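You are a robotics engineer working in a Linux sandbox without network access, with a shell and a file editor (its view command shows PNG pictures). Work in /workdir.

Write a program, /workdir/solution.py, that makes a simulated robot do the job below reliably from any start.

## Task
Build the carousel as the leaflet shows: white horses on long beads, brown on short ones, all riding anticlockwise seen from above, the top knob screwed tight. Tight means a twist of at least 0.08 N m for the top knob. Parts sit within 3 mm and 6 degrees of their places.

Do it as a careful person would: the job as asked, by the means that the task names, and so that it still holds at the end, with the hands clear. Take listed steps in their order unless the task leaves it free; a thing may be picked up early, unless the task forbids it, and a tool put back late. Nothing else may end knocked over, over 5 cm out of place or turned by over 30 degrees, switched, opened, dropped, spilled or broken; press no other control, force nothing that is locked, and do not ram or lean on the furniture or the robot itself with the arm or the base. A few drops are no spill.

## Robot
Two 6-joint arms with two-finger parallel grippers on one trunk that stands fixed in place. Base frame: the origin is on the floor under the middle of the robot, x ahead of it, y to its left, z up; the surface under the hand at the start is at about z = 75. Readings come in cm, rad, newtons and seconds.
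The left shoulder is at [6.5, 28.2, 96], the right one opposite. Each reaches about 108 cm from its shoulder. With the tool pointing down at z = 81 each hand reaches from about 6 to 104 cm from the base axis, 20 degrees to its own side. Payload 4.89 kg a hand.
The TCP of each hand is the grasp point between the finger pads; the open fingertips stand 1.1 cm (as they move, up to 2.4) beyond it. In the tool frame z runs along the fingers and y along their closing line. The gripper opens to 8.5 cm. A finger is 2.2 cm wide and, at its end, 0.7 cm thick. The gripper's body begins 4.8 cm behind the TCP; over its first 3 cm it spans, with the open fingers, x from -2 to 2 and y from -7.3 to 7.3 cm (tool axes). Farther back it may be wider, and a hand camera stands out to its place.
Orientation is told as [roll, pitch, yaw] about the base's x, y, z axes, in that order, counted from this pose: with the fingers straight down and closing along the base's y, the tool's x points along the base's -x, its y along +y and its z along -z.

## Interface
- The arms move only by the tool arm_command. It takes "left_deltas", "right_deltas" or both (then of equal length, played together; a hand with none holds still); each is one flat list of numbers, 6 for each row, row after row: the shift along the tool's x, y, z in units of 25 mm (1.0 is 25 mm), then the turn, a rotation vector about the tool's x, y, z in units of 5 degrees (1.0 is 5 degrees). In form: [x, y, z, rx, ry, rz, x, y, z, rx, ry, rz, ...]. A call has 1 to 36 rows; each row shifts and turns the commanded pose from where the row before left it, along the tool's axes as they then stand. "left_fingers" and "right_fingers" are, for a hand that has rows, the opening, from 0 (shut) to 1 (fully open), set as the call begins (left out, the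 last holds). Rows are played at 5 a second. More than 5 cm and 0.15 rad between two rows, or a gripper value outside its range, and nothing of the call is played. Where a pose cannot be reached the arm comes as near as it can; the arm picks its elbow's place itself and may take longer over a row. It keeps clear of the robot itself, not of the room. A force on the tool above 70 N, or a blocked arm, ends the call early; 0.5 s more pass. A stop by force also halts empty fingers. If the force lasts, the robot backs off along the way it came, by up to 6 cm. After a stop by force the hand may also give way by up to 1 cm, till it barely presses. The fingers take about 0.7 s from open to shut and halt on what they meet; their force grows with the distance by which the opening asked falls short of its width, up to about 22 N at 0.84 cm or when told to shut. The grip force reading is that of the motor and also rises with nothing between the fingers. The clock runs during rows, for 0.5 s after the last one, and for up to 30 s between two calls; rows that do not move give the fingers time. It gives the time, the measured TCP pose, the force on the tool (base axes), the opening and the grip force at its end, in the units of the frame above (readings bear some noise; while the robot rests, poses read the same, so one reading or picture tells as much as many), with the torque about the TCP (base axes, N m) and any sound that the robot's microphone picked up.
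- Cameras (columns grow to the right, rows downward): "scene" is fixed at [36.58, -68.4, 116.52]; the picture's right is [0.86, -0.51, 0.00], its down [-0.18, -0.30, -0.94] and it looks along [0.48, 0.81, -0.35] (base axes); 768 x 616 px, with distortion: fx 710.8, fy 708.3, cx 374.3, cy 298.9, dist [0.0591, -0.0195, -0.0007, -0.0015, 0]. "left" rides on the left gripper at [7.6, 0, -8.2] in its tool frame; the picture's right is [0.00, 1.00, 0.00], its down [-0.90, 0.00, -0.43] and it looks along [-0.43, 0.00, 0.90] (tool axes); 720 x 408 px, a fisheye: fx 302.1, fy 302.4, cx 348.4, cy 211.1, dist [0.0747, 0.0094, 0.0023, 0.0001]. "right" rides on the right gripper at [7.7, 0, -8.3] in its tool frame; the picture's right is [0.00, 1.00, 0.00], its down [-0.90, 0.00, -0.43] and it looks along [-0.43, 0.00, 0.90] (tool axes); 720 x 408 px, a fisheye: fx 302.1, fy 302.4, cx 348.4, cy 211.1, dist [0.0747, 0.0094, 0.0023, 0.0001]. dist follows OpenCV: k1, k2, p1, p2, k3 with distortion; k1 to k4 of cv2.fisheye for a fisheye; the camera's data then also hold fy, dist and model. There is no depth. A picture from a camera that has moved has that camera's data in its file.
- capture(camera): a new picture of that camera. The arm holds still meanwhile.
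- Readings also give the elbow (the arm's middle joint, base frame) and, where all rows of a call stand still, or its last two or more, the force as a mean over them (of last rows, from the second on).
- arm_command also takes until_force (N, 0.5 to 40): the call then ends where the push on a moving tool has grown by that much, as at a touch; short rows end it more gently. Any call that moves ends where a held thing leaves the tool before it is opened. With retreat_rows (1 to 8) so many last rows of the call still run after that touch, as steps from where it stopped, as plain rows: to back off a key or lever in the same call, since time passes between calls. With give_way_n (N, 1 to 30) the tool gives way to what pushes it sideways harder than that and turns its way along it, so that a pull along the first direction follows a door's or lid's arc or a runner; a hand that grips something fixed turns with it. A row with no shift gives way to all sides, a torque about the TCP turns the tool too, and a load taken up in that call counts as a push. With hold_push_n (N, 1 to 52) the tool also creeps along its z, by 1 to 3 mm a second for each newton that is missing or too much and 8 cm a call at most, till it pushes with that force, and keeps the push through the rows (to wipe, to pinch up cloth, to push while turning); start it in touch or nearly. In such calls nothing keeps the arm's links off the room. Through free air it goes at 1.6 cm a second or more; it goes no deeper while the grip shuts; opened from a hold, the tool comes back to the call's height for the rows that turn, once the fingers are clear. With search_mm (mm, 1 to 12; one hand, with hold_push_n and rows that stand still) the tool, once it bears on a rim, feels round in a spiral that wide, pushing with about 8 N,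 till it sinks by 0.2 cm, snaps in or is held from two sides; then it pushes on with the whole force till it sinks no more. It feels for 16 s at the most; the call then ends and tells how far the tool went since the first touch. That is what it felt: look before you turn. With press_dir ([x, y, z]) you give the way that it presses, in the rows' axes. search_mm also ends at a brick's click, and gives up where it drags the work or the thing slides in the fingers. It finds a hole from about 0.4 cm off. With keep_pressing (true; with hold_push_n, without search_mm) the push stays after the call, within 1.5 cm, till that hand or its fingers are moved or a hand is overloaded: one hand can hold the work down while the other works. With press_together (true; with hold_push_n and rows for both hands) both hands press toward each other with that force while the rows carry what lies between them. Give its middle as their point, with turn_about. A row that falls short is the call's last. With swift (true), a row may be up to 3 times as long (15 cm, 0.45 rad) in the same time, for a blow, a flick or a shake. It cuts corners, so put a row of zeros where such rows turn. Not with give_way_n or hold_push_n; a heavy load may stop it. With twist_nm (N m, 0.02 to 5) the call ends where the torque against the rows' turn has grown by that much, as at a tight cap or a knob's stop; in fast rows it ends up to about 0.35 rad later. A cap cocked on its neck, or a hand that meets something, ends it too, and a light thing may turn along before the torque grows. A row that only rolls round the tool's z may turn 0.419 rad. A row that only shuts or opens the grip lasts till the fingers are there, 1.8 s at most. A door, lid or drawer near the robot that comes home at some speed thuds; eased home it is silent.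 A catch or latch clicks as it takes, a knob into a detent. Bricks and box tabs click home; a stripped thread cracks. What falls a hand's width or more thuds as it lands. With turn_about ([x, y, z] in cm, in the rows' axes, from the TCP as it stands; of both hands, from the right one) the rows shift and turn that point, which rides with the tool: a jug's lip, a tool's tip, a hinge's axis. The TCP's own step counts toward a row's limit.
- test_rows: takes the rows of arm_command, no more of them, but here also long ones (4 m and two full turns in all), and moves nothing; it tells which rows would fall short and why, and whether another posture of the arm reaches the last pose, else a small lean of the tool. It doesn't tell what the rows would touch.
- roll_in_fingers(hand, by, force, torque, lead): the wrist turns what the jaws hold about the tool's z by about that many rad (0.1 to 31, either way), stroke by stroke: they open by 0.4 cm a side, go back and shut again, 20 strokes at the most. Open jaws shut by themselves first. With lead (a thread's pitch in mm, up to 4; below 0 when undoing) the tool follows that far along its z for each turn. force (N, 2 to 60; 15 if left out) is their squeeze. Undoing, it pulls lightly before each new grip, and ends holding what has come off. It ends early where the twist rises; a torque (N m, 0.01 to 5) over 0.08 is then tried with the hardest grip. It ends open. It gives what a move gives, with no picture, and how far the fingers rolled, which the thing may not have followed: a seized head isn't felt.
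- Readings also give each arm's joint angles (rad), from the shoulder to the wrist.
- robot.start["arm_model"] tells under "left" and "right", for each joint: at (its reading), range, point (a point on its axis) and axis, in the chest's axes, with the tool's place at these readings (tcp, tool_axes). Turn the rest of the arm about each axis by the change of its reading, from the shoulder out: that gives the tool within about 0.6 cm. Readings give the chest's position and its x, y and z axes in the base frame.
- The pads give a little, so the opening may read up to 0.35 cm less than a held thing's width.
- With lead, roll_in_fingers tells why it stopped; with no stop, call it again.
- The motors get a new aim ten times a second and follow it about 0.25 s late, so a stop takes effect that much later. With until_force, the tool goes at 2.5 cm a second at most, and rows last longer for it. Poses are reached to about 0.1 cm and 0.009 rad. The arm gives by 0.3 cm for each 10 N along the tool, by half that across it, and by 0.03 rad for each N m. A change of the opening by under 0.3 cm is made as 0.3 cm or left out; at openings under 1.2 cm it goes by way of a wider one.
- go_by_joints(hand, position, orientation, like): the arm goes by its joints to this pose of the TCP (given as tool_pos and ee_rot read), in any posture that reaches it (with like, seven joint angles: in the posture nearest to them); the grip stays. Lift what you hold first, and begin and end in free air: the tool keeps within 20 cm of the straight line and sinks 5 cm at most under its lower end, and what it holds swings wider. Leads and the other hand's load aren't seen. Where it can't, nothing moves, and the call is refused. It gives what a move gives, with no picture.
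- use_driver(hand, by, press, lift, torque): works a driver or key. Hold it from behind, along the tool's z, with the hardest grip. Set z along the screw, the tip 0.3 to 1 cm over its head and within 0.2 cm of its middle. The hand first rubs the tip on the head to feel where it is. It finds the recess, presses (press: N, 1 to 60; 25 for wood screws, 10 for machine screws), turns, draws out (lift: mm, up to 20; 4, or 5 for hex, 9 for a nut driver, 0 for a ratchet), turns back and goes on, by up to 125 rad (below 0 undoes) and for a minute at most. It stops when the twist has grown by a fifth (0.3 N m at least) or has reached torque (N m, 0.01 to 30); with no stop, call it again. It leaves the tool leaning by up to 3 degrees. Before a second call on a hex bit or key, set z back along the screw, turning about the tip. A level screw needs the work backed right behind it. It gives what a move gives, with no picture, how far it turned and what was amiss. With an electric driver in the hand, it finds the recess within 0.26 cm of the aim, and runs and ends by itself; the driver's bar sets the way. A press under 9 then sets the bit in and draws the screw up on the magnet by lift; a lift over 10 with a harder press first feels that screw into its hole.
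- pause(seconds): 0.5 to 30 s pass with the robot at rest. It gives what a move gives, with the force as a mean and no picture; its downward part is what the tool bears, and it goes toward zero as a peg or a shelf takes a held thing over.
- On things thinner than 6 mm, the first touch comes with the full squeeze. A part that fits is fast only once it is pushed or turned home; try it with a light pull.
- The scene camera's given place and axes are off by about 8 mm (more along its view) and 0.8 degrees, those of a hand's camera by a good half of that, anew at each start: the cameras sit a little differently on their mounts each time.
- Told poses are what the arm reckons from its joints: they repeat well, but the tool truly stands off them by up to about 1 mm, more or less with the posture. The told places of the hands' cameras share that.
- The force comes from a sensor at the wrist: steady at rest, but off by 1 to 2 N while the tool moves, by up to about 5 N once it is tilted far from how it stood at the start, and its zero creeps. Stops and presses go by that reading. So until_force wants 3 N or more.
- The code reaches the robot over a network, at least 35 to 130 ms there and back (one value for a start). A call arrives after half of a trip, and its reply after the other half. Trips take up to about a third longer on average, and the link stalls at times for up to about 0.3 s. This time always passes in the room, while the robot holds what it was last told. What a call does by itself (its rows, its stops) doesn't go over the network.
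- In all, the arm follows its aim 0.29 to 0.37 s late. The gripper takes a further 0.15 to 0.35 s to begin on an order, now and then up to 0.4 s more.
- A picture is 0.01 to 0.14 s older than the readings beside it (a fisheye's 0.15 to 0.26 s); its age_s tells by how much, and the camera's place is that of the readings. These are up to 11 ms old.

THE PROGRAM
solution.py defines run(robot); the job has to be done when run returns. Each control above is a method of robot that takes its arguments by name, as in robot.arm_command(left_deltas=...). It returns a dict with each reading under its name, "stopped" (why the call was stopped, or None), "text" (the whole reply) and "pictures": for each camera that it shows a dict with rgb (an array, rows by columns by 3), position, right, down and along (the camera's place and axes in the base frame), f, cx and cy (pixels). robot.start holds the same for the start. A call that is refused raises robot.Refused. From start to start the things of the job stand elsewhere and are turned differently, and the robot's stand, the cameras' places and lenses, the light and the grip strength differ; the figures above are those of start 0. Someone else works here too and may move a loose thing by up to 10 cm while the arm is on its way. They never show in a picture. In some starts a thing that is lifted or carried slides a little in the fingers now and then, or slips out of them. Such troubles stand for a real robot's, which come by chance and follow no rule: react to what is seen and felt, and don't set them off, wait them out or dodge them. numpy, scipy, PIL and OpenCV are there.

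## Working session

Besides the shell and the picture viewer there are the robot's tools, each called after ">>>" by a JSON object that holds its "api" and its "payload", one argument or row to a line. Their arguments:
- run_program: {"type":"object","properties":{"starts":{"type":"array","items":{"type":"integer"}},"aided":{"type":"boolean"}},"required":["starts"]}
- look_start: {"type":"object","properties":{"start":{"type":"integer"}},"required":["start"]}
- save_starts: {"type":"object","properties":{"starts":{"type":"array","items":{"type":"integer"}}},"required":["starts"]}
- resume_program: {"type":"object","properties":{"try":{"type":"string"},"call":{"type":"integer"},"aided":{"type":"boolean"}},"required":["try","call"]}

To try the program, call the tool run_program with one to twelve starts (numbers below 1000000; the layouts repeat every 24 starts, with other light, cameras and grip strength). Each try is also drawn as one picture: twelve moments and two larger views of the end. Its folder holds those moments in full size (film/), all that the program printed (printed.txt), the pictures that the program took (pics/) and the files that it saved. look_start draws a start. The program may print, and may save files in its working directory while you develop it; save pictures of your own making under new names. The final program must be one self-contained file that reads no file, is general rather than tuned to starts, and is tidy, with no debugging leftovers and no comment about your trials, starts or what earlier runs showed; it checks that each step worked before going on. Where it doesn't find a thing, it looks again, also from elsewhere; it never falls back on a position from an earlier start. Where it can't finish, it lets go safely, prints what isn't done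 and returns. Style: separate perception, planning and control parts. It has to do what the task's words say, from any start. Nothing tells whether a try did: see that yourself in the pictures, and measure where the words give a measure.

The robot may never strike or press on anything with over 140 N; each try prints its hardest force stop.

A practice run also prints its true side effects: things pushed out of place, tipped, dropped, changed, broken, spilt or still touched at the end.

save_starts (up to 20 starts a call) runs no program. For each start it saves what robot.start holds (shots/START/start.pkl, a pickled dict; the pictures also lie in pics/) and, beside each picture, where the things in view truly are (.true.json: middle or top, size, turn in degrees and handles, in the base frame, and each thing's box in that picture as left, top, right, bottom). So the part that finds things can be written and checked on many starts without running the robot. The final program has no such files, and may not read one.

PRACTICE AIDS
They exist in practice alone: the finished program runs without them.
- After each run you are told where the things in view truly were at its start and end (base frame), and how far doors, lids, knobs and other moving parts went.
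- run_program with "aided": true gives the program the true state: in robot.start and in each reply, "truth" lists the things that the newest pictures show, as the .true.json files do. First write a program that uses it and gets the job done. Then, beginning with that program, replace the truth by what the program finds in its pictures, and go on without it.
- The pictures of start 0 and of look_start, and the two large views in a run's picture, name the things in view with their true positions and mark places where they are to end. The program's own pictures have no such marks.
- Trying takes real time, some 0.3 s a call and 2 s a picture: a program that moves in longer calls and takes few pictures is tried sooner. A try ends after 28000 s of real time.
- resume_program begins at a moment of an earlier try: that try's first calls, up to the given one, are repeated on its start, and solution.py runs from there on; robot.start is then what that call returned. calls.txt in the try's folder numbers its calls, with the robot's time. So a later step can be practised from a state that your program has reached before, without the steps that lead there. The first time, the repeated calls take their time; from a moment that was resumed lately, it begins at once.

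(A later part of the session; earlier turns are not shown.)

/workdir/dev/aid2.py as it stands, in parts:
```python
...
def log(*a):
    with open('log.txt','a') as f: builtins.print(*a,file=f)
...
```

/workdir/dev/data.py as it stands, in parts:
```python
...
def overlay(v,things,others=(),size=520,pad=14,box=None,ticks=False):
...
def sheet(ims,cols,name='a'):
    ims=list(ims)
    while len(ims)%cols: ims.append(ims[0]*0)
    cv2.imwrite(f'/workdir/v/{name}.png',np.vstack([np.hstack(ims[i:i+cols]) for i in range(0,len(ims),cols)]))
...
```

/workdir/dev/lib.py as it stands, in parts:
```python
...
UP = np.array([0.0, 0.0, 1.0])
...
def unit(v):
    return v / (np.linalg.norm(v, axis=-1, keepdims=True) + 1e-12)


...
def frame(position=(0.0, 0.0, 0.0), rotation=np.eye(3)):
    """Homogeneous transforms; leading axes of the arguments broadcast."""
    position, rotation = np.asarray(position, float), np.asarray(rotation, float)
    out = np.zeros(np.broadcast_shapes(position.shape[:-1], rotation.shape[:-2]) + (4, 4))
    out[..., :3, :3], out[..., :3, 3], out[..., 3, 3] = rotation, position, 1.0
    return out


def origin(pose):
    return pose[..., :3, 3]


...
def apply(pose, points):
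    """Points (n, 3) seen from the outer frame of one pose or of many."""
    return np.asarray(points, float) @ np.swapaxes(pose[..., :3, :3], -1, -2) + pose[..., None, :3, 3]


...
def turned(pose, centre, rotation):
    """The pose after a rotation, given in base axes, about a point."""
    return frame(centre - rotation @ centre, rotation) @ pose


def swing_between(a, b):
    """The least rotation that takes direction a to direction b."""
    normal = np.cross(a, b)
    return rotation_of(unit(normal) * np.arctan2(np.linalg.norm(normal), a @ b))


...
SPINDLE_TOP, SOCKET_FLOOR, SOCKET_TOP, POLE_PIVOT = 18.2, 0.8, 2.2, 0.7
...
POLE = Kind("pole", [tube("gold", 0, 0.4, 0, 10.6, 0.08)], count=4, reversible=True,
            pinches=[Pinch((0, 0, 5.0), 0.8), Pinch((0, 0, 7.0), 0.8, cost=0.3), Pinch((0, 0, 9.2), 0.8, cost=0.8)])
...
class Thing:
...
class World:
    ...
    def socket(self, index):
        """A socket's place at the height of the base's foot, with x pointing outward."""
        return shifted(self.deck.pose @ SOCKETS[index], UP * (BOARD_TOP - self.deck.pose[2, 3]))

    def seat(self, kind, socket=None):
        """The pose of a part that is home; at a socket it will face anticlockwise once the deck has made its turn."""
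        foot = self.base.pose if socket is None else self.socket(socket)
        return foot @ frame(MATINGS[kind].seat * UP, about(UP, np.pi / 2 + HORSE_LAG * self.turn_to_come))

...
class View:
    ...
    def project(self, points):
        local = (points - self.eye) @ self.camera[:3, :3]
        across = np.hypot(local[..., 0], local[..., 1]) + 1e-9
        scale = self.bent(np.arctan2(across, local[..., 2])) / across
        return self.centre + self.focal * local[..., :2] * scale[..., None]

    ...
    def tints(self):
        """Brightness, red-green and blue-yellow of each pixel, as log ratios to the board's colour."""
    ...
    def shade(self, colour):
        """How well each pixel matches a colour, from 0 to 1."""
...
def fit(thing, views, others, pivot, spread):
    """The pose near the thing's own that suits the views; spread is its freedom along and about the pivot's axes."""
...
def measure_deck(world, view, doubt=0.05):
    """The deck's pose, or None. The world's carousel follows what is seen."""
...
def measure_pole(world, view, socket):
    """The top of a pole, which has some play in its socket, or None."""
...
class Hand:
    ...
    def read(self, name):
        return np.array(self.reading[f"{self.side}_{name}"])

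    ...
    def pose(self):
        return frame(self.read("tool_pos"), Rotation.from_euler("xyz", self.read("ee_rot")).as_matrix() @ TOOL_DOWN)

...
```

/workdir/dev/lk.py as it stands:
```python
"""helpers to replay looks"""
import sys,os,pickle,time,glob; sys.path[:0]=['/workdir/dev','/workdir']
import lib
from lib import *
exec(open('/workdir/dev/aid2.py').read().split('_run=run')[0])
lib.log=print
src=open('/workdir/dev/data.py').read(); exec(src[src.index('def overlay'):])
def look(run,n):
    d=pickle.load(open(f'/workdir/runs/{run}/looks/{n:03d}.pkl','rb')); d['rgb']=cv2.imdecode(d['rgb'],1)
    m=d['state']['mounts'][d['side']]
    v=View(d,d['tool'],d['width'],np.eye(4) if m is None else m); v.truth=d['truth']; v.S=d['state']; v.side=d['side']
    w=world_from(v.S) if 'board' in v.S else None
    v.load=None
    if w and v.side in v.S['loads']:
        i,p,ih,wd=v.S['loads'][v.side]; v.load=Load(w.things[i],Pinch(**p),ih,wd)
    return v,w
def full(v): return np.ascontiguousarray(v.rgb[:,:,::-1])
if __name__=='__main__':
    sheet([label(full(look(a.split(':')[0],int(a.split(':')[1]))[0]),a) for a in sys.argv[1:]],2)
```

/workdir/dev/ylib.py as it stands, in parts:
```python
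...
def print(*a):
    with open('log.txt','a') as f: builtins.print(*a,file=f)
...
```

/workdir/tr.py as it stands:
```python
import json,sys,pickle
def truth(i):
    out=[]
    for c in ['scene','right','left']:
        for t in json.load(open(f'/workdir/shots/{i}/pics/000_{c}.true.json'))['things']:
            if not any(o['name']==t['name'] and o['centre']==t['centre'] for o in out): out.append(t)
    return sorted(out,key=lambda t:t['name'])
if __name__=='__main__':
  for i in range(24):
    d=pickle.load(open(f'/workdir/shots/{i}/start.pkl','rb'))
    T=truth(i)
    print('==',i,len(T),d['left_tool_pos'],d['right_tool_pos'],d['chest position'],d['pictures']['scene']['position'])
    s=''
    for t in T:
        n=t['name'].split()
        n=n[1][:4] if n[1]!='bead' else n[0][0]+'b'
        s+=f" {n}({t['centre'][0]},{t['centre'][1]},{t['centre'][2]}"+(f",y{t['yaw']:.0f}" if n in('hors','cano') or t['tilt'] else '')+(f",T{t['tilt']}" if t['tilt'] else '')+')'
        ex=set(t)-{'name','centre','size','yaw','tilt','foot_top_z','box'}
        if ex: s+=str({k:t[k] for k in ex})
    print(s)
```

```bash
cd /workdir; grep -n "TROUBLE" runs/020_start88/log.txt; grep -B14 "TROUBLE" runs/020_start88/log.txt | cut -c1-200; grep "FETCH long\|ASIDE long" runs/020_start88/log.txt | cut -c1-150
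```

```text
328:TROUBLE Mislaid the long bead slipped out of the fingers
379:TROUBLE Mislaid the long bead slipped out of the fingers
430:TROUBLE Mislaid the long bead slipped out of the fingers
   deck [sup 0.78 n 188] [84.91  4.56 78.12] 0.01875884870705196
   seated short bead [sup 0.80 n 35] [-0.01 -0.02  0.01] [-0.72  0.67  0.  ]
FETCH long bead [69.87 25.24 77.4 ] left (-180, 38) w 1.8 open 3.3 cost 0.5 [ 1.47 -0.    4.25]
      .254 r t 530.9 n 22 [ 52.94 -38.89 108.06] e [-0.06  0.11  0.06] F [ 1.4 -1.3 -0.6] 0.15 w 3.2   
      .255 l t 536.5 n 23 [72.28 25.24 83.12] e [ 0.02 -0.   -0.02] F [-0.1  1.3 -0.9] 0.06 w 3.37 left_fing  
   LOOK 37 call 257 cpu 85 bead [69.9, 25.3, 77.4] y-144 t0 z75.9; horse [67.3, 15.2, 78.7] y-22 t0 z75.9; horse [65.0, 9.4, 78.7] y-84 t0 z75.9
   examine long bead [sup 0.83 n 50] [-0.03  0.04 -0.  ]
      .258 l t 540.1 n 1 [72.21 25.29 83.14] e [-0.01  0.01  0.01] F [ 0.3  1.3 -1.1] 0.08 w 3.37   
      .259 l t 543.0 n 10 [70.75 25.27 78.78] e [-0.01 -0.01 -0.1 ] F [-0.3  1.1 -0.2] 0.06 w 3.37 until_for  
      .260 l t 544.5 n 1 [70.75 25.27 78.75] e [-0.01 -0.   -0.1 ] F [ 0.1  1.  -0.1] 0.04 w 1.76 left_fing  
      .261 l t 546.0 n 3 [70.76 25.24 81.37] e [ 0.01 -0.03 -0.07] F [ 0.   0.6 -1.3] -0.01 w 1.76   
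LINE UP long bead 2 (-34, 38) cost 1.6 open 3.2 [-1.22  0.82  4.25] 8
      .262 l t 550.6 n 27 [78.52 15.71 87.47] e [ 1.84  4.34 -5.88] F [ 0.5  0.5 -0.3] 0.0 w 0.0  stopped in row 19 (left hand): the held thing left the tool; the comma 
      .263 l t 551.7 n 1 [78.52 15.71 87.46] e [ 0.    0.   -0.01] F [ 0.2  0.5 -0.9] 0.0 w 0.0 left_fing  
TROUBLE Mislaid the long bead slipped out of the fingers
--
   cand short bead 0.04 0.62 183.0 [65.57  1.65 76.6 ] 1.0
WORLD call 296 [84.92  4.56 75.9 ] canopy [ 86.5 -22.9  78.1]; white horse [67.3 15.2 78.7]; white horse [65.   9.4 78.7]; brown horse [67.  -6.1 78.7]; brown horse [69.7  3.5 78.7]; knob [ 74.  -26.5
FETCH long bead [ 64.68 -16.46  77.4 ] right (-168, 38) w 1.8 open 3.3 cost 0.5 [1.43 0.3  4.25]
      .297 r t 640.5 n 24 [ 66.85 -15.92  83.14] e [-0.17  0.04  0.01] F [-0.9  1.6 -0.1] 0.1 w 3.28 right_fin  
   LOOK 48 call 299 cpu 99 bead [64.7, -16.5, 77.4] y-26 t0 z75.9; horse [67.0, -6.2, 78.7] y165 t0 z75.9; knob [74.0, -26.5, 77.8] y-90 t0 z75.9
   examine long bead [sup 0.84 n 50] [ 0.01  0.02 -0.  ]
   near canopy [sup 0.00 n 0]
      .300 r t 644.0 n 1 [ 66.99 -15.92  83.11] e [-0.04  0.02 -0.02] F [-1.2  2.1 -0.2] 0.15 w 3.28   
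      .301 r t 646.7 n 9 [ 65.6  -16.26  78.89] e [ 0.   -0.01  0.02] F [-1.1  2.7  0.6] 0.22 w 3.28 until_for  
      .302 r t 648.3 n 1 [ 65.51 -16.23  78.89] e [-0.09  0.02  0.01] F [-1.   2.2  0.3] 0.16 w 1.76 right_fin  
      .303 r t 649.8 n 3 [ 65.58 -16.25  81.48] e [-0.01 -0.    0.  ] F [-0.9  2.6 -0.6] 0.16 w 1.76   
LINE UP long bead 2 (2, 38) cost 1.3 open 3.2 [-1.48 -0.05  4.25] 8
      .304 r t 654.6 n 30 [75.3  -1.78 86.7 ] e [-0.51 -9.85 -6.8 ] F [ 0.  -1.3 -0.5] 0.03 w 0.0  stopped in row 20 (right hand): the held thing left the tool; the comm 
      .305 r t 655.6 n 1 [75.3  -1.79 86.71] e [ 0.   -0.01  0.01] F [ 0.1 -1.3 -0.4] 0.03 w 0.0 right_fin  
TROUBLE Mislaid the long bead slipped out of the fingers
--
      .340 l t 751.4 n 35 [77.47 23.13 83.04] e [ 0.    0.15 -0.14] F [ 0.4  1.  -0.7] 0.0 w 3.37 left_fing  
   LOOK 59 call 342 cpu 113 bead [76.7, 20.9, 76.7] y157 t90 z75.6; horse [67.3, 15.2, 78.7] y-22 t0 z75.9; pole [81.4, 8.2, 84.2] y-94 t0 z78.9
   examine long bead [sup 0.82 n 84] [ 0.12  0.05 -0.02]
   near white horse [sup 0.42 n 74]
   near white horse [sup 0.10 n 11]
      .343 l t 754.3 n 1 [77.57 23.01 83.18] e [-0.04 -0.01  0.02] F [ 0.   0.5 -0.7] 0.0 w 3.37   
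      .344 l t 757.1 n 10 [77.1  21.94 78.72] e [-0.08  0.   -0.1 ] F [ 0.2  1.9 -0.3] 0.05 w 3.37 until_for  
      .345 l t 758.8 n 1 [77.23 22.04 78.84] e [-0.01  0.11 -0.05] F [-0.1  0.8 -0.9] 0.03 w 3.37   
      .346 l t 759.9 n 1 [77.16 21.86 78.83] e [-0.03  0.01 -0.02] F [ 0.2  0.8 -0.7] -0.01 w 3.37   
      .347 l t 761.5 n 1 [77.17 21.86 78.85] e [-0.01  0.01 -0.  ] F [ 0.   0.4 -0.6] -0.01 w 1.67 left_fing  
      .348 l t 762.9 n 3 [77.13 21.84 81.4 ] e [-0.05 -0.01 -0.05] F [ 0.1  0.9 -0.7] 0.0 w 1.67   
LINE UP long bead 2 (8, 60) cost 1.7 open 3.1 [-2.23 -0.32  3.9 ] 8
      .349 l t 764.6 n 34 [77.2  21.89 91.62] e [ 2.56 14.51 -1.35] F [-0.3  1.  -0.5] 0.01 w 0.0  stopped in row 5 (left hand): the held thing left the tool; the comman 
      .350 l t 765.7 n 1 [77.17 21.91 91.64] e [-0.03  0.02  0.02] F [ 0.1  0.9 -0.7] -0.01 w 0.0 left_fing  
TROUBLE Mislaid the long bead slipped out of the fingers
FETCH long bead [69.87 25.24 77.4 ] left (-180, 38) w 1.8 open 3.3 cost 0.5 [ 1.47 -0.    4.25]
FETCH long bead [ 64.68 -16.46  77.4 ] right (-168, 38) w 1.8 open 3.3 cost 0.5 [1.43 0.3  4.25]
FETCH long bead [76.65 20.93 76.78] left (68, -30) w 1.8 open 3.3 cost 1.6 [0.43 1.08 4.35]
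FETCH long bead [76.63 20.96 77.39] left (12, 38) w 1.8 open 3.3 cost 0.9 [-1.43 -0.3   4.25]
FETCH long bead [77.09 -2.71 76.78] right (-167, -30) w 1.8 open 2.8 cost 3.2 [-1.14 -0.26  4.35]
```

```bash
cd /workdir; python dev/h2.py runs/020_start82 0 | grep "H[+-]" | cut -c1-130; grep "DRAG\|seated .* horse\|RIGHT" runs/020_start82/log.txt | tail -14 | cut -c1-150
```

```text
50  -90 P-0-1/t1 b H+6  |P+0-0/t0 b      |P-0+1/t0 b      |P+0-0/t0 b       
51  -90 P-0-1/t1 b H+6  |P+0-0/t0 b      |P-0+1/t0 b      |P+0-0/t0 b       FETCH brown horse
52  -90 P-0-1/t1 b H+6  |P+0-0/t0 b      |P-0+1/t0 b      |P+0-0/t0 b       LINE UP brown horse 1
53  -90 P-0-1/t1 b H+6  |P+0-0/t0 b      |P-0+1/t0 b      |P+0+1/t1 b H+5   
54  -90 P-0-1/t1 b H+6  |P+0-0/t0 b      |P-0+1/t0 b      |P+0+1/t1 b H+5   FETCH white horse
55  -90 P-0-1/t1 b H+6  |P+0-0/t0 b      |P-0+1/t0 b      |P+0+1/t1 b H+5   
56  -90 P-0-1/t1 b H+6  |P+0-0/t0 b      |P-0+1/t0 b      |P+0+1/t1 b H+5   
57  -90 P-0-1/t1 b H+6  |P+0-0/t0 b      |P-0+1/t0 b      |P+0+1/t1 b H+5   DRAG 0 left (-60, 30)
58   -1 P-0-1/t1 b H+1  |P+0-1/t0 b      |P-0+0/t0 b      |P+0-2/t2 b H+1   FETCH white horse
59   -1 P-0-1/t1 b H+1  |P+0-1/t0 b      |P-0+0/t0 b      |P+0-2/t2 b H+1   LINE UP white horse 0
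60   -1 P-1-1/t1 b H+1  |P-0+0/t0 b      |P+0-1/t0 b H+3  |P-0-1/t1 b H+1   
61   -1 P-1-1/t1 b H+1  |P-0+0/t0 b      |P+0-1/t0 b H+3  |P-0-1/t1 b H+1   FETCH brown horse
62   -1 P-1-1/t1 b H+1  |P-0+0/t0 b      |P+0-1/t0 b H+3  |P-0-1/t1 b H+1   
63   -1 P-1-1/t1 b H+1  |P-0+0/t0 b      |P+0-1/t0 b H+3  |P-0-1/t1 b H+1   
64   -1 P-1-1/t1 b H+1  |P-0+0/t0 b      |P+0-1/t0 b H+3  |P-0-1/t1 b H+1   DRAG 3 left (-60, 30)
65   91 P+0-1/t0 b H+2  |P-0-0/t0 b      |P-0-0/t0 b H+3  |P+0+1/t0 b H+1   FETCH brown horse
66   91 P+0-1/t0 b H+2  |P-0-0/t0 b      |P-0-0/t0 b H+3  |P+0+1/t0 b H+1   LINE UP brown horse 3
67   91 P-0-0/t0 b H+1  |P-1-2/t3 b H-1  |P+0-1/t0 b H+2  |P-0-0/t0 b H+0   
68   91 P-0-0/t0 b H+1  |P-1-2/t3 b H-1  |P+0-1/t0 b H+2  |P-0-0/t0 b H+0   
69   91 P-0-0/t0 b H+1  |P-1-2/t3 b H-1  |P+0-1/t0 b H+2  |P-0-0/t0 b H+0   
70   91 P-0-0/t0 b H+1  |P-1-2/t3 b H-1  |P+0-1/t0 b H+2  |P-0-0/t0 b H+0   
71   91 P-0-0/t0 b H+1  |P-1-2/t3 b H-1  |P+0-1/t0 b H+2  |P-0-0/t0 b H+0   
72   91 P-0-0/t0 b H+1  |P+0+1/t0 b H-6  |P+0-1/t0 b H+2  |P-0-0/t0 b H+0   
73   91 P-0-0/t0 b H+1  |P+0+1/t0 b H-6  |P+0-1/t0 b H+2  |P-0-0/t0 b H+0   FETCH canopy [
74   91 P-0-0/t0 b H+1  |P+0+1/t0 b H-6  |P+0-1/t0 b H+2  |P-0-0/t0 b H+0   LINE UP canopy None (-2,
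75   91 P-0-0/t0 b H+1  |P+0+1/t0 b H-6  |P+0-1/t0 b H+2  |P-0-0/t0 b H+0   
76   91 P-0-0/t0 b H+1  |P+0+1/t0 b H-6  |P+0-1/t0 b H+2  |P-0-0/t0 b H+0   FETCH knob [
77   91 P-0-0/t0 b H+1  |P+0+1/t0 b H-6  |P+0-1/t0 b H+2  |P-0-0/t0 b H+0   LINE UP knob None (34,
78   91 P-0-0/t0 b H+1  |P+0+1/t0 b H-6  |P+0-1/t0 b H+2  |P-0-0/t0 b H+0   
79   91 P-0-0/t0 b H+1  |P+0+1/t0 b H-6  |P+0-1/t0 b H+2  |P-0-0/t0 b H+0   
DRAG 0 right (0, 30) [90.51 90.51] 0.0 cost 0.5
DRAG 2 left (-60, 30) [89.26 89.26] 0.0 cost 0.5
DRAG 1 left (-60, 30) [89.45 89.45] 0.0 cost 0.5
   seated white horse [sup 0.86 n 268] [-0.01  0.04  0.16] [-0.28  0.29 -0.12]
   seated brown horse [sup 0.76 n 244] [-0.06 -0.07 -0.16] [ 0.03 -0.27 -0.26]
DRAG 0 left (-60, 30) [89.97 89.97] 0.0 cost 0.8
   seated white horse [sup 0.82 n 254] [0.01 0.06 0.2 ] [ 0.16  0.05 -0.21]
DRAG 3 left (-60, 30) [91.15 91.15] 0.0 cost 0.9
   seated brown horse [sup 0.78 n 252] [0.18 0.05 0.1 ] [ 0.14 -0.18 -1.02]
RIGHT 0 right (-24, 45) cost 1.4 [-0.04  0.04  9.9 ]
RIGHT 1 right (60, 45) cost 1.2 [0.04 0.06 9.9 ]
RIGHT 2 left (-48, 45) cost 1.3 [-0.12  0.08  9.89]
RIGHT 3 right (36, 45) cost 1.1 [0.5  0.08 9.89]
RIGHT 3 right (36, 45) cost 1.1 [-0.02 -0.04  9.9 ]
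```

```bash
cd /workdir; for r in 018_start61 018_start62 018_start67 018_start59 018_start50 018_start69 018_start65 019_start71 020_start75 020_start76 020_start81 020_start82 020_start84 020_start87 020_start88 020_start90 020_start95; do echo "== $r  $(grep RIGHT runs/$r/log.txt | sed 's/RIGHT \(.\) \(.\).*\[\(.*\) 9.*/\1\2:\3;/' | tr -s ' ' | tr '\n' ' ')"; n=$(grep -A6 -m1 "^RIGHT" runs/$r/log.txt | grep -B0 LOOK | head -1 | awk '{print $2}'); python dev/h2.py runs/$r $((n-1)) | cut -c1-78 | sed 's/ b / /g' | awk '{k=$0; sub(/^[0-9]+ /,"",k); if(NR==1) print; last=$0} END{print last}'; done
```

```text
== 018_start61  0l:-0.01 -0. ; 1l:-0.11 -0.02 ; 2l:-0.14 0.08 ; 3r:-0.61 -0.3 ; 3r: 0. -0.1 ; 
87    0 P-2-2/t4 H+1  |P+0+0/t0 H+1  |P+0-0/t0 H+0  |P-0-1/t0 H+2   
98    0 P+0-0/t0 H+3  |P+0+0/t0 H+2  |P+0-0/t0 H+0  |P+0+0/t0 H+2   
== 018_start62  0r:-0.02 -0.03 ; 1r:-0.14 0.36 ; 1r:-0.26 -0.35 ; 1r:-0.01 -0.05 ; 2l:-0.07 0.03 ; 3r:0.47 0.32; 3r:0.02 0.03; 
65  111 P-0-1/t0 H+1  |P-2-2/t3 H-1  |P+0+0/t0 H+3  |P-1-1/t3 H+2   
78  114 P-0-1/t0 H+0  |P-0-1/t0 H+0  |P+1-0/t0 H+3  |P+1-0/t0 H+2   
== 018_start67  0l:-0.17 0.16 ; 1r:-0.18 0.28 ; 1r:-0.26 -0.34 ; 1r: 0.03 -0.06 ; 2l:-0.08 0.07 ; 3r:-0.01 0.01 ; 
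71   89 P-0-1/t0 H+0  |P-0+0/t0 H+1  |P+0-1/t0 H+1  |P-0-4/t4 H+0   
83   90 P-0-1/t0 H+0  |P+0-0/t0 H+1  |P+0-1/t0 H+1  |P-0-1/t0 H+0   
== 018_start59  0r:0. 0.04; 1r:-0.03 -0.05 ; 2l:-0.13 0.09 ; 3r: 0.14 -0.09 ; 
69   90 P-0-1/t0 H+2  |P-1+0/t1 H+0  |P-0+1/t0 H+2  |P+0-0/t0 H+1   
79   90 P-0-1/t0 H+2  |P-1+0/t1 H+0  |P-0+1/t0 H+2  |P+0-0/t0 H+1   
== 018_start50  0r:-0.04 -0.11 ; 1l:-0.57 0.28 ; 1l:-0.11 -0.02 ; 2r:-0.02 -0.14 ; 3l: 0.21 -0.21 ; 3l:-0.04 -0.01 ; 
66   20 P+0-1/t0 H+0  |P-1-3/t3 H+4  |P-0-0/t0 H-1  |P-0-2/t3 H+0   
78   18 P-1+0/t0 H+1  |P+0+1/t0 H+4  |P+1-0/t0 H+0  |P-0-1/t0 H-1   
== 018_start69  0r:-0.25 0.03 ; 1l:-0.12 -0.22 ; 2r:0.25 0.11; 3l:-0.11 -0.03 ; 
66  -90 P+0+0/t0 H+1  |P-0-1/t2 H+0  |P-1-1/t2 H+3  |P-0-1/t1 H-1   
79  -90 P+0+0/t0 H+1  |P-0-1/t2 H+0  |P-1-1/t2 H+3  |P-0-1/t1 H-1   
== 018_start65  0r:-0.06 0.1 ; 1r:-0.5 -0.17 ; 1r:-0.02 -0.08 ; 2l:-0.11 0.11 ; 3r:-0.04 0.01 ; 
71  -90 P+0+0/t0 H+2  |P-2-2/t3 H+4  |P-0+1/t0 H+4  |P+0-0/t0 H+0   
82  -90 P-0-1/t0 H+1  |P-0-1/t0 H+4  |P+0+0/t0 H+4  |P+0-0/t0 H+0   
== 019_start71  0r: 0.03 -0. ; 1l:0.08 0.02; 2r: 0.2 -0. ; 3r:-0.04 0.11 ; 
20  179 P-2+0/t1 H+2  |P-0+0/t1 H+1  |P+0-1/t0 H+0  |P-0-1/t1 H+0   
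30  179 P-1-1/t1 H+2  |P-0+0/t1 H+1  |P-0+0/t0 H+0  |P+0-1/t1 H+0   
== 020_start75  0r:0.05 0.05; 1l: 0.16 -0.13 ; 2r:0.06 0.13; 3r:-0.18 0.09 ; 
59    1 P-0-0/t0 H+1  |P-0-2/t2 H+0  |P+1-0/t1 H+0  |P+0-1/t1 H+0   
69    1 P-0-0/t0 H+1  |P-0-2/t3 H+0  |P+1-0/t1 H+0  |P+0-1/t1 H+0   
== 020_start76  0r:-0.01 0.09 ; 1l:-0.18 0.12 ; 2r:0.01 0.06; 3r:-0.46 0.25 ; 3r: 0.04 -0.04 ; 
62 -161 P+0-0/t0 H+0  |P+0-2/t3 H-1  |P-0-1/t1 H+3  |P-1-1/t0 H+0   
73 -161 P+0-0/t0 H+0  |P-0+1/t0 H-1  |P+0-0/t0 H+3  |P+0-0/t0 H+0   
== 020_start81  0l:-0.35 0.33 ; 0l:-0.18 0.15 ; 1r:-0.33 -0.27 ; 1r:-0.04 -0.08 ; 2l:-0.13 -0.18 ; 3r:0.07 0.04; 
21  128                 |P+0-1/t0        |                |                 
75   -2 P+0-1/t1 H-1  |P-1-1/t1 H+0  |P-0-0/t0 H-1  |P-0-0/t1 H-1   
== 020_start82  0r:-0.04 0.04 ; 1r:0.04 0.06; 2l:-0.12 0.08 ; 3r:0.5 0.08; 3r:-0.02 -0.04 ; 
68   91 P-0-0/t0 H+1  |P-1-2/t3 H-1  |P+0-1/t0 H+2  |P-0-0/t0 H+0   
79   91 P-0-0/t0 H+1  |P+0+1/t0 H-6  |P+0-1/t0 H+2  |P-0-0/t0 H+0   
== 020_start84  0r:0. 0.05; 1r:-0.31 -0.25 ; 1r:0.03 0.01; 2l:-0.05 0.07 ; 3r:-0.09 -0.57 ; 3r:-0.05 -0.15 ; 
59   89 P-0+0/t0 H+2  |P-1+2/t4 H+3  |P-0-1/t0 H+2  |P-1-2/t3 H-1   
71   89 P-0+0/t0 H+2  |P-0+0/t0 H+3  |P+0-1/t0 H+2  |P-0+0/t0 H+0   
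== 020_start87  0r:-0.26 -0.22 ; 0r:-0.11 -0.21 ; 1l: 0.06 -0.33 ; 1l:-0.04 0.03 ; 2r:0.03 0.05; 3l:-0.4 0.14 ; 3l:-0.1 0.01 ; 
18  -46                 |                |                |P+0-0/t0         
77  180 P+0-0/t0 H-1  |P-0-1/t0 H-2  |P+0-1/t1 H+0  |P-0-1/t1 H-1   
== 020_start88  0r:-0.13 -0.27 ; 1l:-0.03 -0.41 ; 1l:-0.09 -0.01 ; 2r:-0.05 0.11 ; 3l:-0.16 -0.06 ; 
99 -179 P+0+1/t1 H+1  |P-0-0/t0 H+1  |P+0-1/t2 H-2  |P-1-2/t3 H+0   
110 -178 P-0+0/t1 H+1  |P-0+0/t0 H+1  |P+1-1/t2 H-2  |P-0-1/t1 H+0   
== 020_start90  0l:-0.07 -0.01 ; 1l:-0.13 0.18 ; 2l:-0.03 0.04 ; 3l:-0.04 0.02 ; 
68   45 P-1-3/t3 H+1  |P+0+0/t0 H-1  |P+0+0/t0 H-1  |P+0+0/t0 H+2   
78   45 P-1-2/t4 H+1  |P+0+0/t0 H-1  |P+0+0/t0 H-1  |P+0+0/t0 H+2   
== 020_start95  0r:-0.03 -0. ; 1l: 0. -0.26 ; 2r: 0.03 -0. ; 3r:-0.12 0.06 ; 
68 -180 P+0-0/t0 H+0  |P+0-1/t1 H-1  |P-1-0/t0 H+2  |P-1-1/t2 H+2   
78 -180 P-0+1/t0 H+0  |P+1-1/t1 H-1  |P-0-1/t0 H+2  |P-1-1/t2 H+2   
```

```bash
cd /workdir; grep -B4 "^RIGHT" runs/020_start90/log.txt | grep -v "      \.[0-9]" | cut -c1-190; python dev/h2.py runs/020_start90 60 | cut -c1-120
```

```text
   LOOK 68 call 476 cpu 95 pole [84.8, 9.5, 84.2] y171 t0 z78.9; horse [90.1, 4.3, 84.6] y2 t0 z81.8; pole [90.0, 4.3, 84.2] y-149 t0 z78.9
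   deck [sup 0.80 n 110] [90.08  9.43 78.11] -0.056137150799236944
   pole [sup 0.88 n 55] [90.04  4.22 89.5 ] lean [-0.07  0.  ]
RIGHT 0 left (12, 45) cost 1.2 [-0.07 -0.01  9.9 ]
   LOOK 69 call 480 cpu 96 horse [89.8, 14.6, 84.6] y179 t0 z81.8; pole [90.0, 14.7, 84.2] y121 t0 z78.9; column [90.0, 9.5, 85.7] y-98 t0 z81.5
   deck [sup 0.63 n 100] [90.06  9.38 78.08] -0.5123655394515673
   pole [sup 0.53 n 68] [95.12  9.55 89.5 ] lean [-0.18  0.18]
RIGHT 1 left (-84, 45) cost 2.2 [-0.13  0.18  9.9 ]
   LOOK 70 call 483 cpu 96 horse [89.8, 14.6, 84.6] y179 t0 z81.8; pole [90.0, 14.7, 84.2] y121 t0 z78.9; pole [84.8, 9.5, 84.2] y171 t0 z78.9
   deck [sup 0.65 n 124] [90.09  9.37 78.09] 0.9464642950794143
   pole [sup 0.75 n 54] [89.99 14.62 89.5 ] lean [-0.05  0.01]
RIGHT 2 left (-24, 45) cost 1.4 [-0.03  0.04  9.9 ]
   LOOK 71 call 486 cpu 96 pole [84.8, 9.5, 84.2] y171 t0 z78.9; horse [84.9, 9.3, 83.0] y-91 t0 z80.2; bead [84.8, 9.5, 81.0] y-20 t0 z80.3
   deck [sup 0.67 n 128] [90.09  9.42 78.09] -0.2905262973718123
   pole [sup 0.79 n 66] [84.85  9.39 89.5 ] lean [-0.03  0.04]
RIGHT 3 left (-36, 45) cost 1.1 [-0.04  0.02  9.9 ]
60  -90 P-0-2/t3 b H+3  |P-0-1/t1 b H+0  |P+0-1/t0 b      |P-0-1/t0 b H+3   
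61  -90 P-0-2/t3 b H+3  |P-0-1/t1 b H+0  |P+0-1/t0 b      |P-0-1/t0 b H+3   FETCH brown horse
62  -90 P-0-2/t3 b H+3  |P-0-1/t1 b H+0  |P+0-1/t0 b      |P-0-1/t0 b H+3   
63  -90 P-0-2/t3 b H+3  |P-0-1/t1 b H+0  |P+0-1/t0 b      |P-0-1/t0 b H+3   
64  -90 P-0-2/t3 b H+3  |P-0-1/t1 b H+0  |P+0-1/t0 b      |P-0-1/t0 b H+3   DRAG 3 left (-60, 30)
65   45 P-2-3/t4 b H+1  |P+0+0/t0 b H-1  |P-0+1/t0 b      |P+0-1/t0 b H+2   FETCH brown horse
66   45 P-2-3/t4 b H+1  |P+0+0/t0 b H-1  |P-0+1/t0 b      |P+0-1/t0 b H+2   LINE UP brown horse 3
67   45 P-1-3/t3 b H+1  |P+0+0/t0 b H-1  |P+0+0/t0 b H-1  |P+0+0/t0 b H+2   
68   45 P-1-3/t3 b H+1  |P+0+0/t0 b H-1  |P+0+0/t0 b H-1  |P+0+0/t0 b H+2   
69   45 P-1-3/t3 b H+1  |P+0+0/t0 b H-1  |P+0+0/t0 b H-1  |P+0+0/t0 b H+2   
70   45 P-1-3/t3 b H+1  |P+0+0/t0 b H-1  |P+0+0/t0 b H-1  |P+0+0/t0 b H+2   
71   45 P-1-3/t3 b H+1  |P+0+0/t0 b H-1  |P+0+0/t0 b H-1  |P+0+0/t0 b H+2   
72   45 P-1-3/t3 b H+1  |P+0+0/t0 b H-1  |P+0+0/t0 b H-1  |P+0+0/t0 b H+2   FETCH canopy [
73   45 P-1-2/t3 b H+1  |P+0+0/t0 b H-1  |P-0+1/t0 b H-1  |P+0+0/t0 b H+2   LINE UP canopy None (42,
74   45 P-1-2/t3 b H+1  |P+0+0/t0 b H-1  |P+0+0/t0 b H-1  |P+0+0/t0 b H+2   
75   45 P-1-2/t3 b H+1  |P+0+0/t0 b H-1  |P+0+0/t0 b H-1  |P+0+0/t0 b H+2   FETCH knob [
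76   45 P-1-2/t3 b H+1  |P+0+0/t0 b H-1  |P+0+0/t0 b H-1  |P+0+0/t0 b H+2   LINE UP knob None (42,
77   45 P-1-2/t4 b H+1  |P+0+0/t0 b H-1  |P+0+0/t0 b H-1  |P+0+0/t0 b H+2   
78   45 P-1-2/t4 b H+1  |P+0+0/t0 b H-1  |P+0+0/t0 b H-1  |P+0+0/t0 b H+2   
```

```bash
cd /workdir/dev; sed -n '/def overlay/,$p' data.py | head -50; cat > r5.py <<'EOF'
from lk import *
v,w=look('020_start90',69)
measure_deck(w,v)
im=full(v)
pole=Thing(POLE,w.seat(POLE,1))
c=v.project(apply(pole.pose,[(0,0,8.5)]))[0].astype(int)
print(c)
crop=cv2.resize(im[max(0,c[1]-70):c[1]+70,c[0]-100:c[0]+100],None,fx=4,fy=4,interpolation=cv2.INTER_CUBIC)
out=np.zeros((max(crop.shape[0],408),720+800,3),np.uint8); out[:408,:720]=im; out[:crop.shape[0],720:720+crop.shape[1]]=crop
cv2.imwrite('/workdir/v/a.png',out)
for k in range(6): measure_pole(w,v,1)
EOF
python r5.py
```

```text
def overlay(v,things,others=(),size=520,pad=14,box=None,ticks=False):
    tr=[trace(v,t,[o for o in others if o is not t and np.linalg.norm(o.middle-t.middle)>.5],np.eye(4),np.ones(6)*.01,False) for t in things]; tr=[t for t in tr if t]
    P=np.vstack([t.pixels for t in tr]) if tr else v.project(np.array([t.middle for t in things]))
    c=(P.min(0)+P.max(0))/2; h=(P.max(0)-P.min(0)).max()/2+pad
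    if box is not None: c,h=np.array(box[:2],float),box[2]
    k=size/(2*h); M=np.array([[k,0,size/2-k*c[0]],[0,k,size/2-k*c[1]]])
    im=cv2.warpAffine(v.rgb[:,:,::-1],M,(size,size),flags=cv2.INTER_CUBIC)
    for t in tr:
        for p,n,o,off,w in zip(t.pixels,t.normals,t.outer,t.offsets,t.weights):
            q=M@np.r_[p,1]; good=(w*(np.abs(off)<1.3)).max()>(.3 if o else .12)
            cv2.circle(im,tuple(int(x*8) for x in q),10,((0,255,0) if good else (0,0,255)) if o else ((255,255,0) if good else (255,0,255)),-1,cv2.LINE_AA,3)
    return im
def sheet(ims,cols,name='a'):
    ims=list(ims)
    while len(ims)%cols: ims.append(ims[0]*0)
    cv2.imwrite(f'/workdir/v/{name}.png',np.vstack([np.hstack(ims[i:i+cols]) for i in range(0,len(ims),cols)]))
def label(im,s):
    for i,l in enumerate(s.split('\n')):
        cv2.putText(im,l,(4,15+15*i),0,.45,(0,0,0),3,cv2.LINE_AA); cv2.putText(im,l,(4,15+15*i),0,.45,(255,255,255),1,cv2.LINE_AA)
    return im
def diff(a,b,kind):
    r=np.degrees(rotation_vector(a[:3,:3]@b[:3,:3].T))
    return 10*(apply(a,[kind.middle])[0]-apply(b,[kind.middle])[0]),r
   deck [sup 0.63 n 100] [90.06  9.38 78.08] -0.5123288069190356
[344 153]
   pole [sup 0.53 n 68] [95.12  9.55 89.5 ] lean [-0.18  0.18]
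   pole [sup 0.53 n 68] [95.12  9.55 89.5 ] lean [-0.18  0.18]
   pole [sup 0.53 n 68] [95.12  9.55 89.5 ] lean [-0.18  0.18]
   pole [sup 0.53 n 68] [95.12  9.55 89.5 ] lean [-0.18  0.18]
   pole [sup 0.53 n 68] [95.12  9.55 89.5 ] lean [-0.18  0.18]
   pole [sup 0.53 n 68] [95.12  9.55 89.5 ] lean [-0.18  0.18]
```

View /workdir/v/a.png

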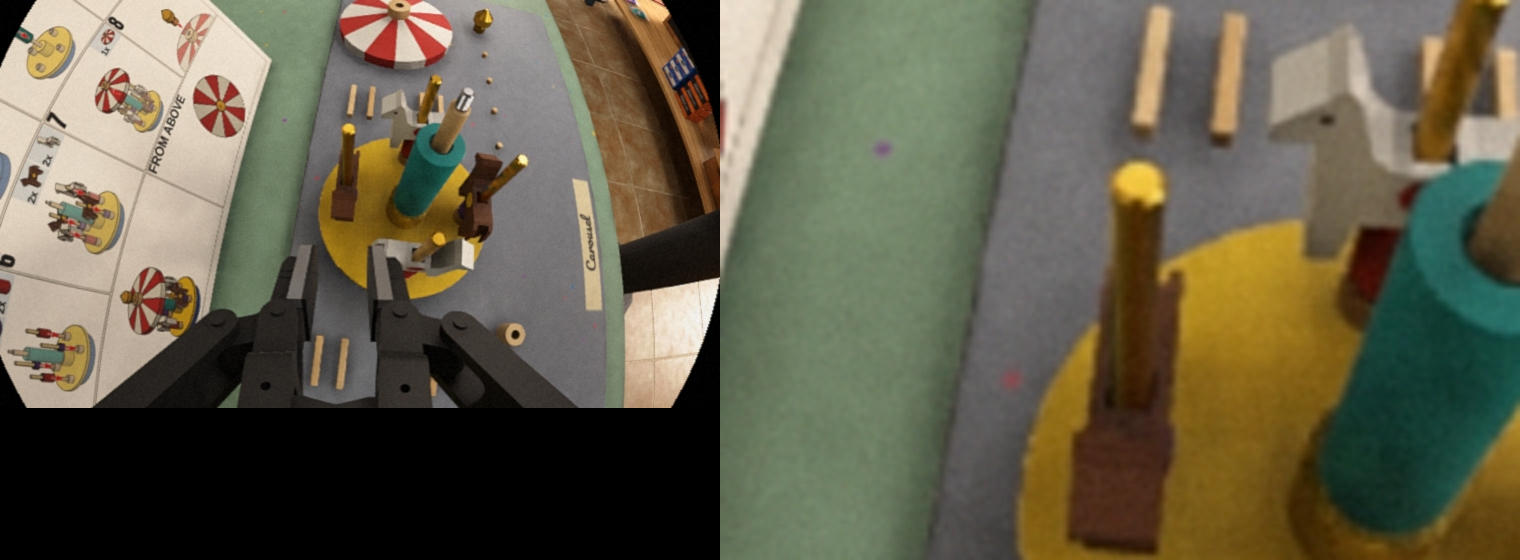

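```bash
cd /workdir/dev; cat > r5.py <<'EOF'
from lk import *
v,w=look('020_start90',69)
measure_deck(w,v)
pole=Thing(POLE,w.seat(POLE,1)); piv=origin(pole.pose)+POLE_PIVOT*UP
others=[t for t in w.things if t is not w.stacks[1][0]]
ims=[]
for lean in ((-0.13,0.18),(0,0),(-0.15,-0.5)):
    t=Thing(POLE,turned(pole.pose,piv,swing_between(UP,np.array([*lean,9.9]))))
    r=fit(t,[v],others,frame(piv),np.array([0.04,0.04,0.02,0.005,0.005,0]))
    print(lean,r,r.pose[:2,2]*10)
    ims.append(overlay(v,[t],others,480,box=(346,150,40)))
sheet(ims,3)
print(v.shade('gold')[122:140,340:356].round(1))
EOF
python r5.py
```

```text
   deck [sup 0.63 n 100] [90.06  9.38 78.08] -0.5123288069190356
(-0.13, 0.18) [sup 0.50 n 68] [-0.16  0.18]
(0, 0) [sup 0.47 n 66] [-0.1   0.08]
(-0.15, -0.5) [sup 0.48 n 72] [-0.17 -0.49]
[[0.  0.  0.  0.  0.  0.  0.  0.  0.  0.  0.  0.  0.  0.  0.  0. ]
 [0.  0.  0.  0.  0.  0.  0.2 0.3 0.4 0.4 0.3 0.  0.  0.  0.  0. ]
 [0.  0.  0.  0.  0.5 0.7 0.6 0.4 0.3 0.5 0.7 0.8 0.5 0.  0.  0. ]
 [0.  0.  0.  0.6 0.9 0.5 0.3 0.2 0.1 0.2 0.3 0.6 0.9 0.6 0.  0. ]
 [0.  0.  0.5 1.  0.7 0.3 0.2 0.1 0.  0.1 0.1 0.3 0.6 1.  0.5 0. ]
 [0.  0.  0.9 1.  0.6 0.3 0.2 0.1 0.  0.  0.  0.2 0.4 0.7 1.  0. ]
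 [0.  0.1 1.  1.  0.6 0.3 0.2 0.1 0.  0.  0.  0.1 0.2 0.5 1.  0.4]
 [0.  0.2 1.  1.  0.6 0.4 0.3 0.2 0.1 0.1 0.1 0.1 0.2 0.4 0.9 0.6]
 [0.  0.1 1.  1.  0.7 0.5 0.4 0.3 0.2 0.2 0.2 0.2 0.2 0.4 0.8 0.5]
 [0.  0.  1.  1.  0.9 0.8 0.7 0.5 0.4 0.3 0.2 0.2 0.2 0.4 0.7 0.2]
 [0.  0.  1.  1.  1.  1.  0.9 0.7 0.5 0.4 0.4 0.3 0.3 0.5 0.6 0. ]
 [0.  0.  0.8 1.  1.  1.  1.  0.8 0.7 0.7 0.8 0.7 0.6 0.8 0.7 0. ]
 [0.  0.  0.5 1.  1.  1.  1.  1.  1.  1.  1.  1.  1.  1.  0.6 0. ]
 [0.  0.  0.3 1.  1.  1.  1.  1.  1.  1.  1.  1.  1.  1.  0.1 0. ]
 [0.  0.  0.2 1.  1.  1.  1.  1.  1.  1.  1.  1.  1.  0.9 0.  0. ]
 [0.  0.  0.2 1.  1.  1.  1.  1.  1.  1.  1.  1.  1.  0.6 0.  0. ]
 [0.  0.  0.1 1.  1.  1.  1.  1.  1.  1.  1.  1.  1.  0.5 0.  0. ]
 [0.  0.  0.2 1.  1.  1.  1.  1.  1.  1.  1.  1.  1.  0.4 0.  0. ]]
```

View /workdir/v/a.png

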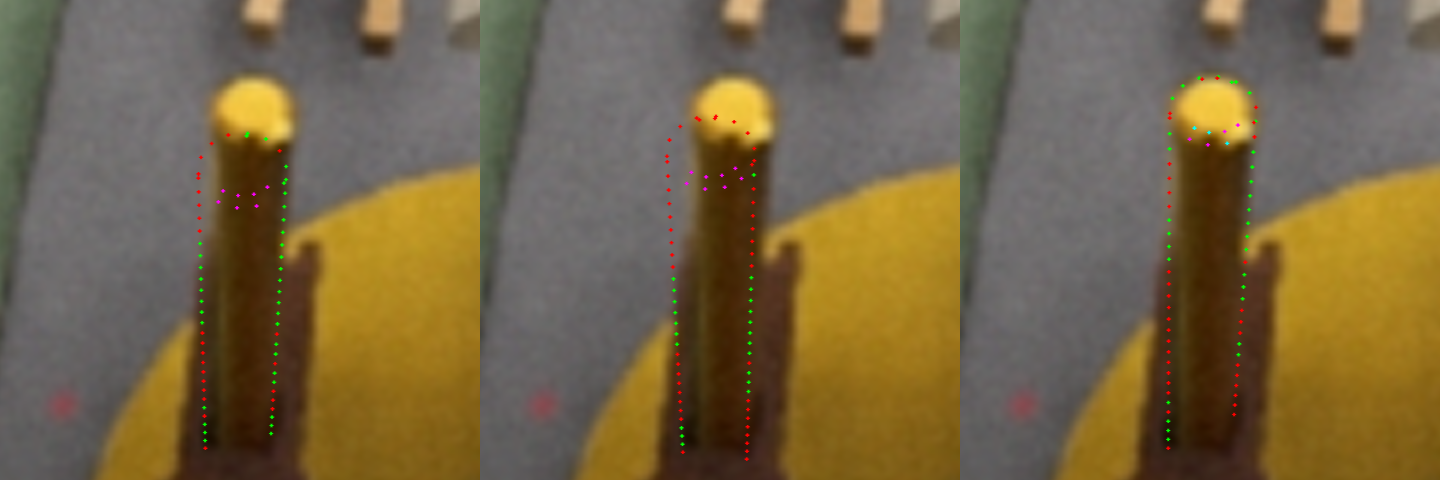

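```bash
cd /workdir/dev; cat > r6.py <<'EOF'
from lk import *
import re
lib.log=lambda *a:None
def cases():
    out=[]
    for run in sorted(glob.glob('/workdir/runs/018_*')+glob.glob('/workdir/runs/020_*')):
        L=open(run+'/log.txt').read().split('\n'); n=None; sock=None
        for i,l in enumerate(L):
            if l.startswith('   LOOK'): n=int(l.split()[1])
            if l.startswith('LINE UP'): m=re.search(r' (\d) \(',l); sock=int(m.group(1)) if m else None
            if l.startswith('   pole ['):
                s=int(L[i+1].split()[1]) if L[i+1].startswith('RIGHT') else sock
                out.append((os.path.basename(run),n,s,L[i+1].startswith('RIGHT')))
    return out
def true_lean(v,w,s):
    D=[t for t in v.truth if 'deck' in t['name']]
    if not D: return None
    c=np.array(D[0]['centre'][:2]); p=origin(w.socket(s))[:2]
    a=np.radians(D[0]['yaw']-45+90*np.arange(4)); S=c+5.2*np.c_[np.cos(a),np.sin(a)]; k=np.linalg.norm(S-p,axis=1).argmin()
    P=[t for t in v.truth if 'pole' in t['name'] and np.linalg.norm(np.array(t['centre'][:2])-S[k])<1]
    if not P: return None
    d=np.array(P[0]['centre'][:2])-S[k]
    return unit(d)*np.radians(P[0]['tilt'])*9.9,P[0]['tilt']
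if __name__=='__main__':
    exec(open(sys.argv[1]).read()) if len(sys.argv)>1 else None
    R=[]
    for run,n,s,right in cases():
        v,w=look(run,n); measure_deck(w,v); T=true_lean(v,w,s)
        if T is None: continue
        sup=[]; lib.log=lambda *a:sup.append(a[1].support) if a[0]=='   pole' else None
        top=lib.measure_pole(w,v,s); lib.log=lambda *a:None
        e=np.full(2,9.) if top is None else (top-origin(w.socket(s)))[:2]-T[0]
        R.append((np.linalg.norm(e),sup[0],right))
        if R[-1][0]>0.33: print(run,n,s,right,'tilt',T[1],'true',T[0],'err',e,'sup %.2f'%sup[0])
    R=np.array(R); print(len(R),'err pct',np.percentile(R[:,0],[50,75,90,97]),'sup pct',np.percentile(R[:,1],[1,5,25,50]))
EOF
time python r6.py
```

```text
018_start62 66 1 True tilt 3 true [-0.45 -0.25] err [0.31 0.62] sup 0.53
018_start67 72 1 True tilt 4 true [-0.53 -0.44] err [0.35 0.72] sup 0.68
020_start75 39 1 False tilt 3 true [ 0.14 -0.5 ] err [9. 9.] sup 0.18
020_start81 64 1 True tilt 3 true [-0.31 -0.42] err [0.2 0.7] sup 0.59
020_start84 49 1 False tilt 0 true [0. 0.] err [0.21 0.29] sup 0.69
020_start90 69 1 True tilt 3 true [-0.16 -0.49] err [0.03 0.67] sup 0.53
221 err pct [0.07 0.11 0.18 0.26] sup pct [0.41 0.53 0.64 0.71]
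real	0m35.962s
user	0m54.748s
sys	0m0.786s
```

```bash
cd /workdir/dev; cat > r7.py <<'EOF'
from lk import *
for run,n in (('018_start62',66),('018_start67',72),('020_start81',64),('020_start90',69),('020_start75',39),('020_start84',49)):
    v,w=look(run,n); lib.log=lambda *a:None; measure_deck(w,v)
    import r6
    T=r6.true_lean(v,w,1)[0]
    pole=Thing(POLE,w.seat(POLE,1)); piv=origin(pole.pose)+POLE_PIVOT*UP
    t=Thing(POLE,turned(pole.pose,piv,swing_between(UP,np.array([*T,9.9]))))
    c=v.project(apply(t.pose,[(0,0,10.6)]))[0]; x,y=np.round(c).astype(int)
    b,a1,a2=v.tints[y,x]
    print(run,v.rgb[y,x],'bright %.2f hue %.0f sat %.2f'%(b,np.degrees(np.arctan2(a2,a1)),np.hypot(a1,a2)))
    ims=globals().setdefault('ims',[]); ims.append(overlay(v,[t],[o for o in w.things if o is not w.stacks[1][0]],400,box=(c[0],c[1]+20,45)))
sheet(ims,3)
EOF
python r7.py
```

```text
018_start62 [125  86  20] bright -0.61 hue -76 sat 1.45
018_start67 [174 127  32] bright -0.56 hue -77 sat 1.50
020_start81 [119  83  17] bright -0.62 hue -76 sat 1.53
020_start90 [239 196  62] bright 0.09 hue -82 sat 1.12
020_start75 [134  94  19] bright -0.65 hue -76 sat 1.47
020_start84 [181 135  51] bright -0.42 hue -76 sat 0.99
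```

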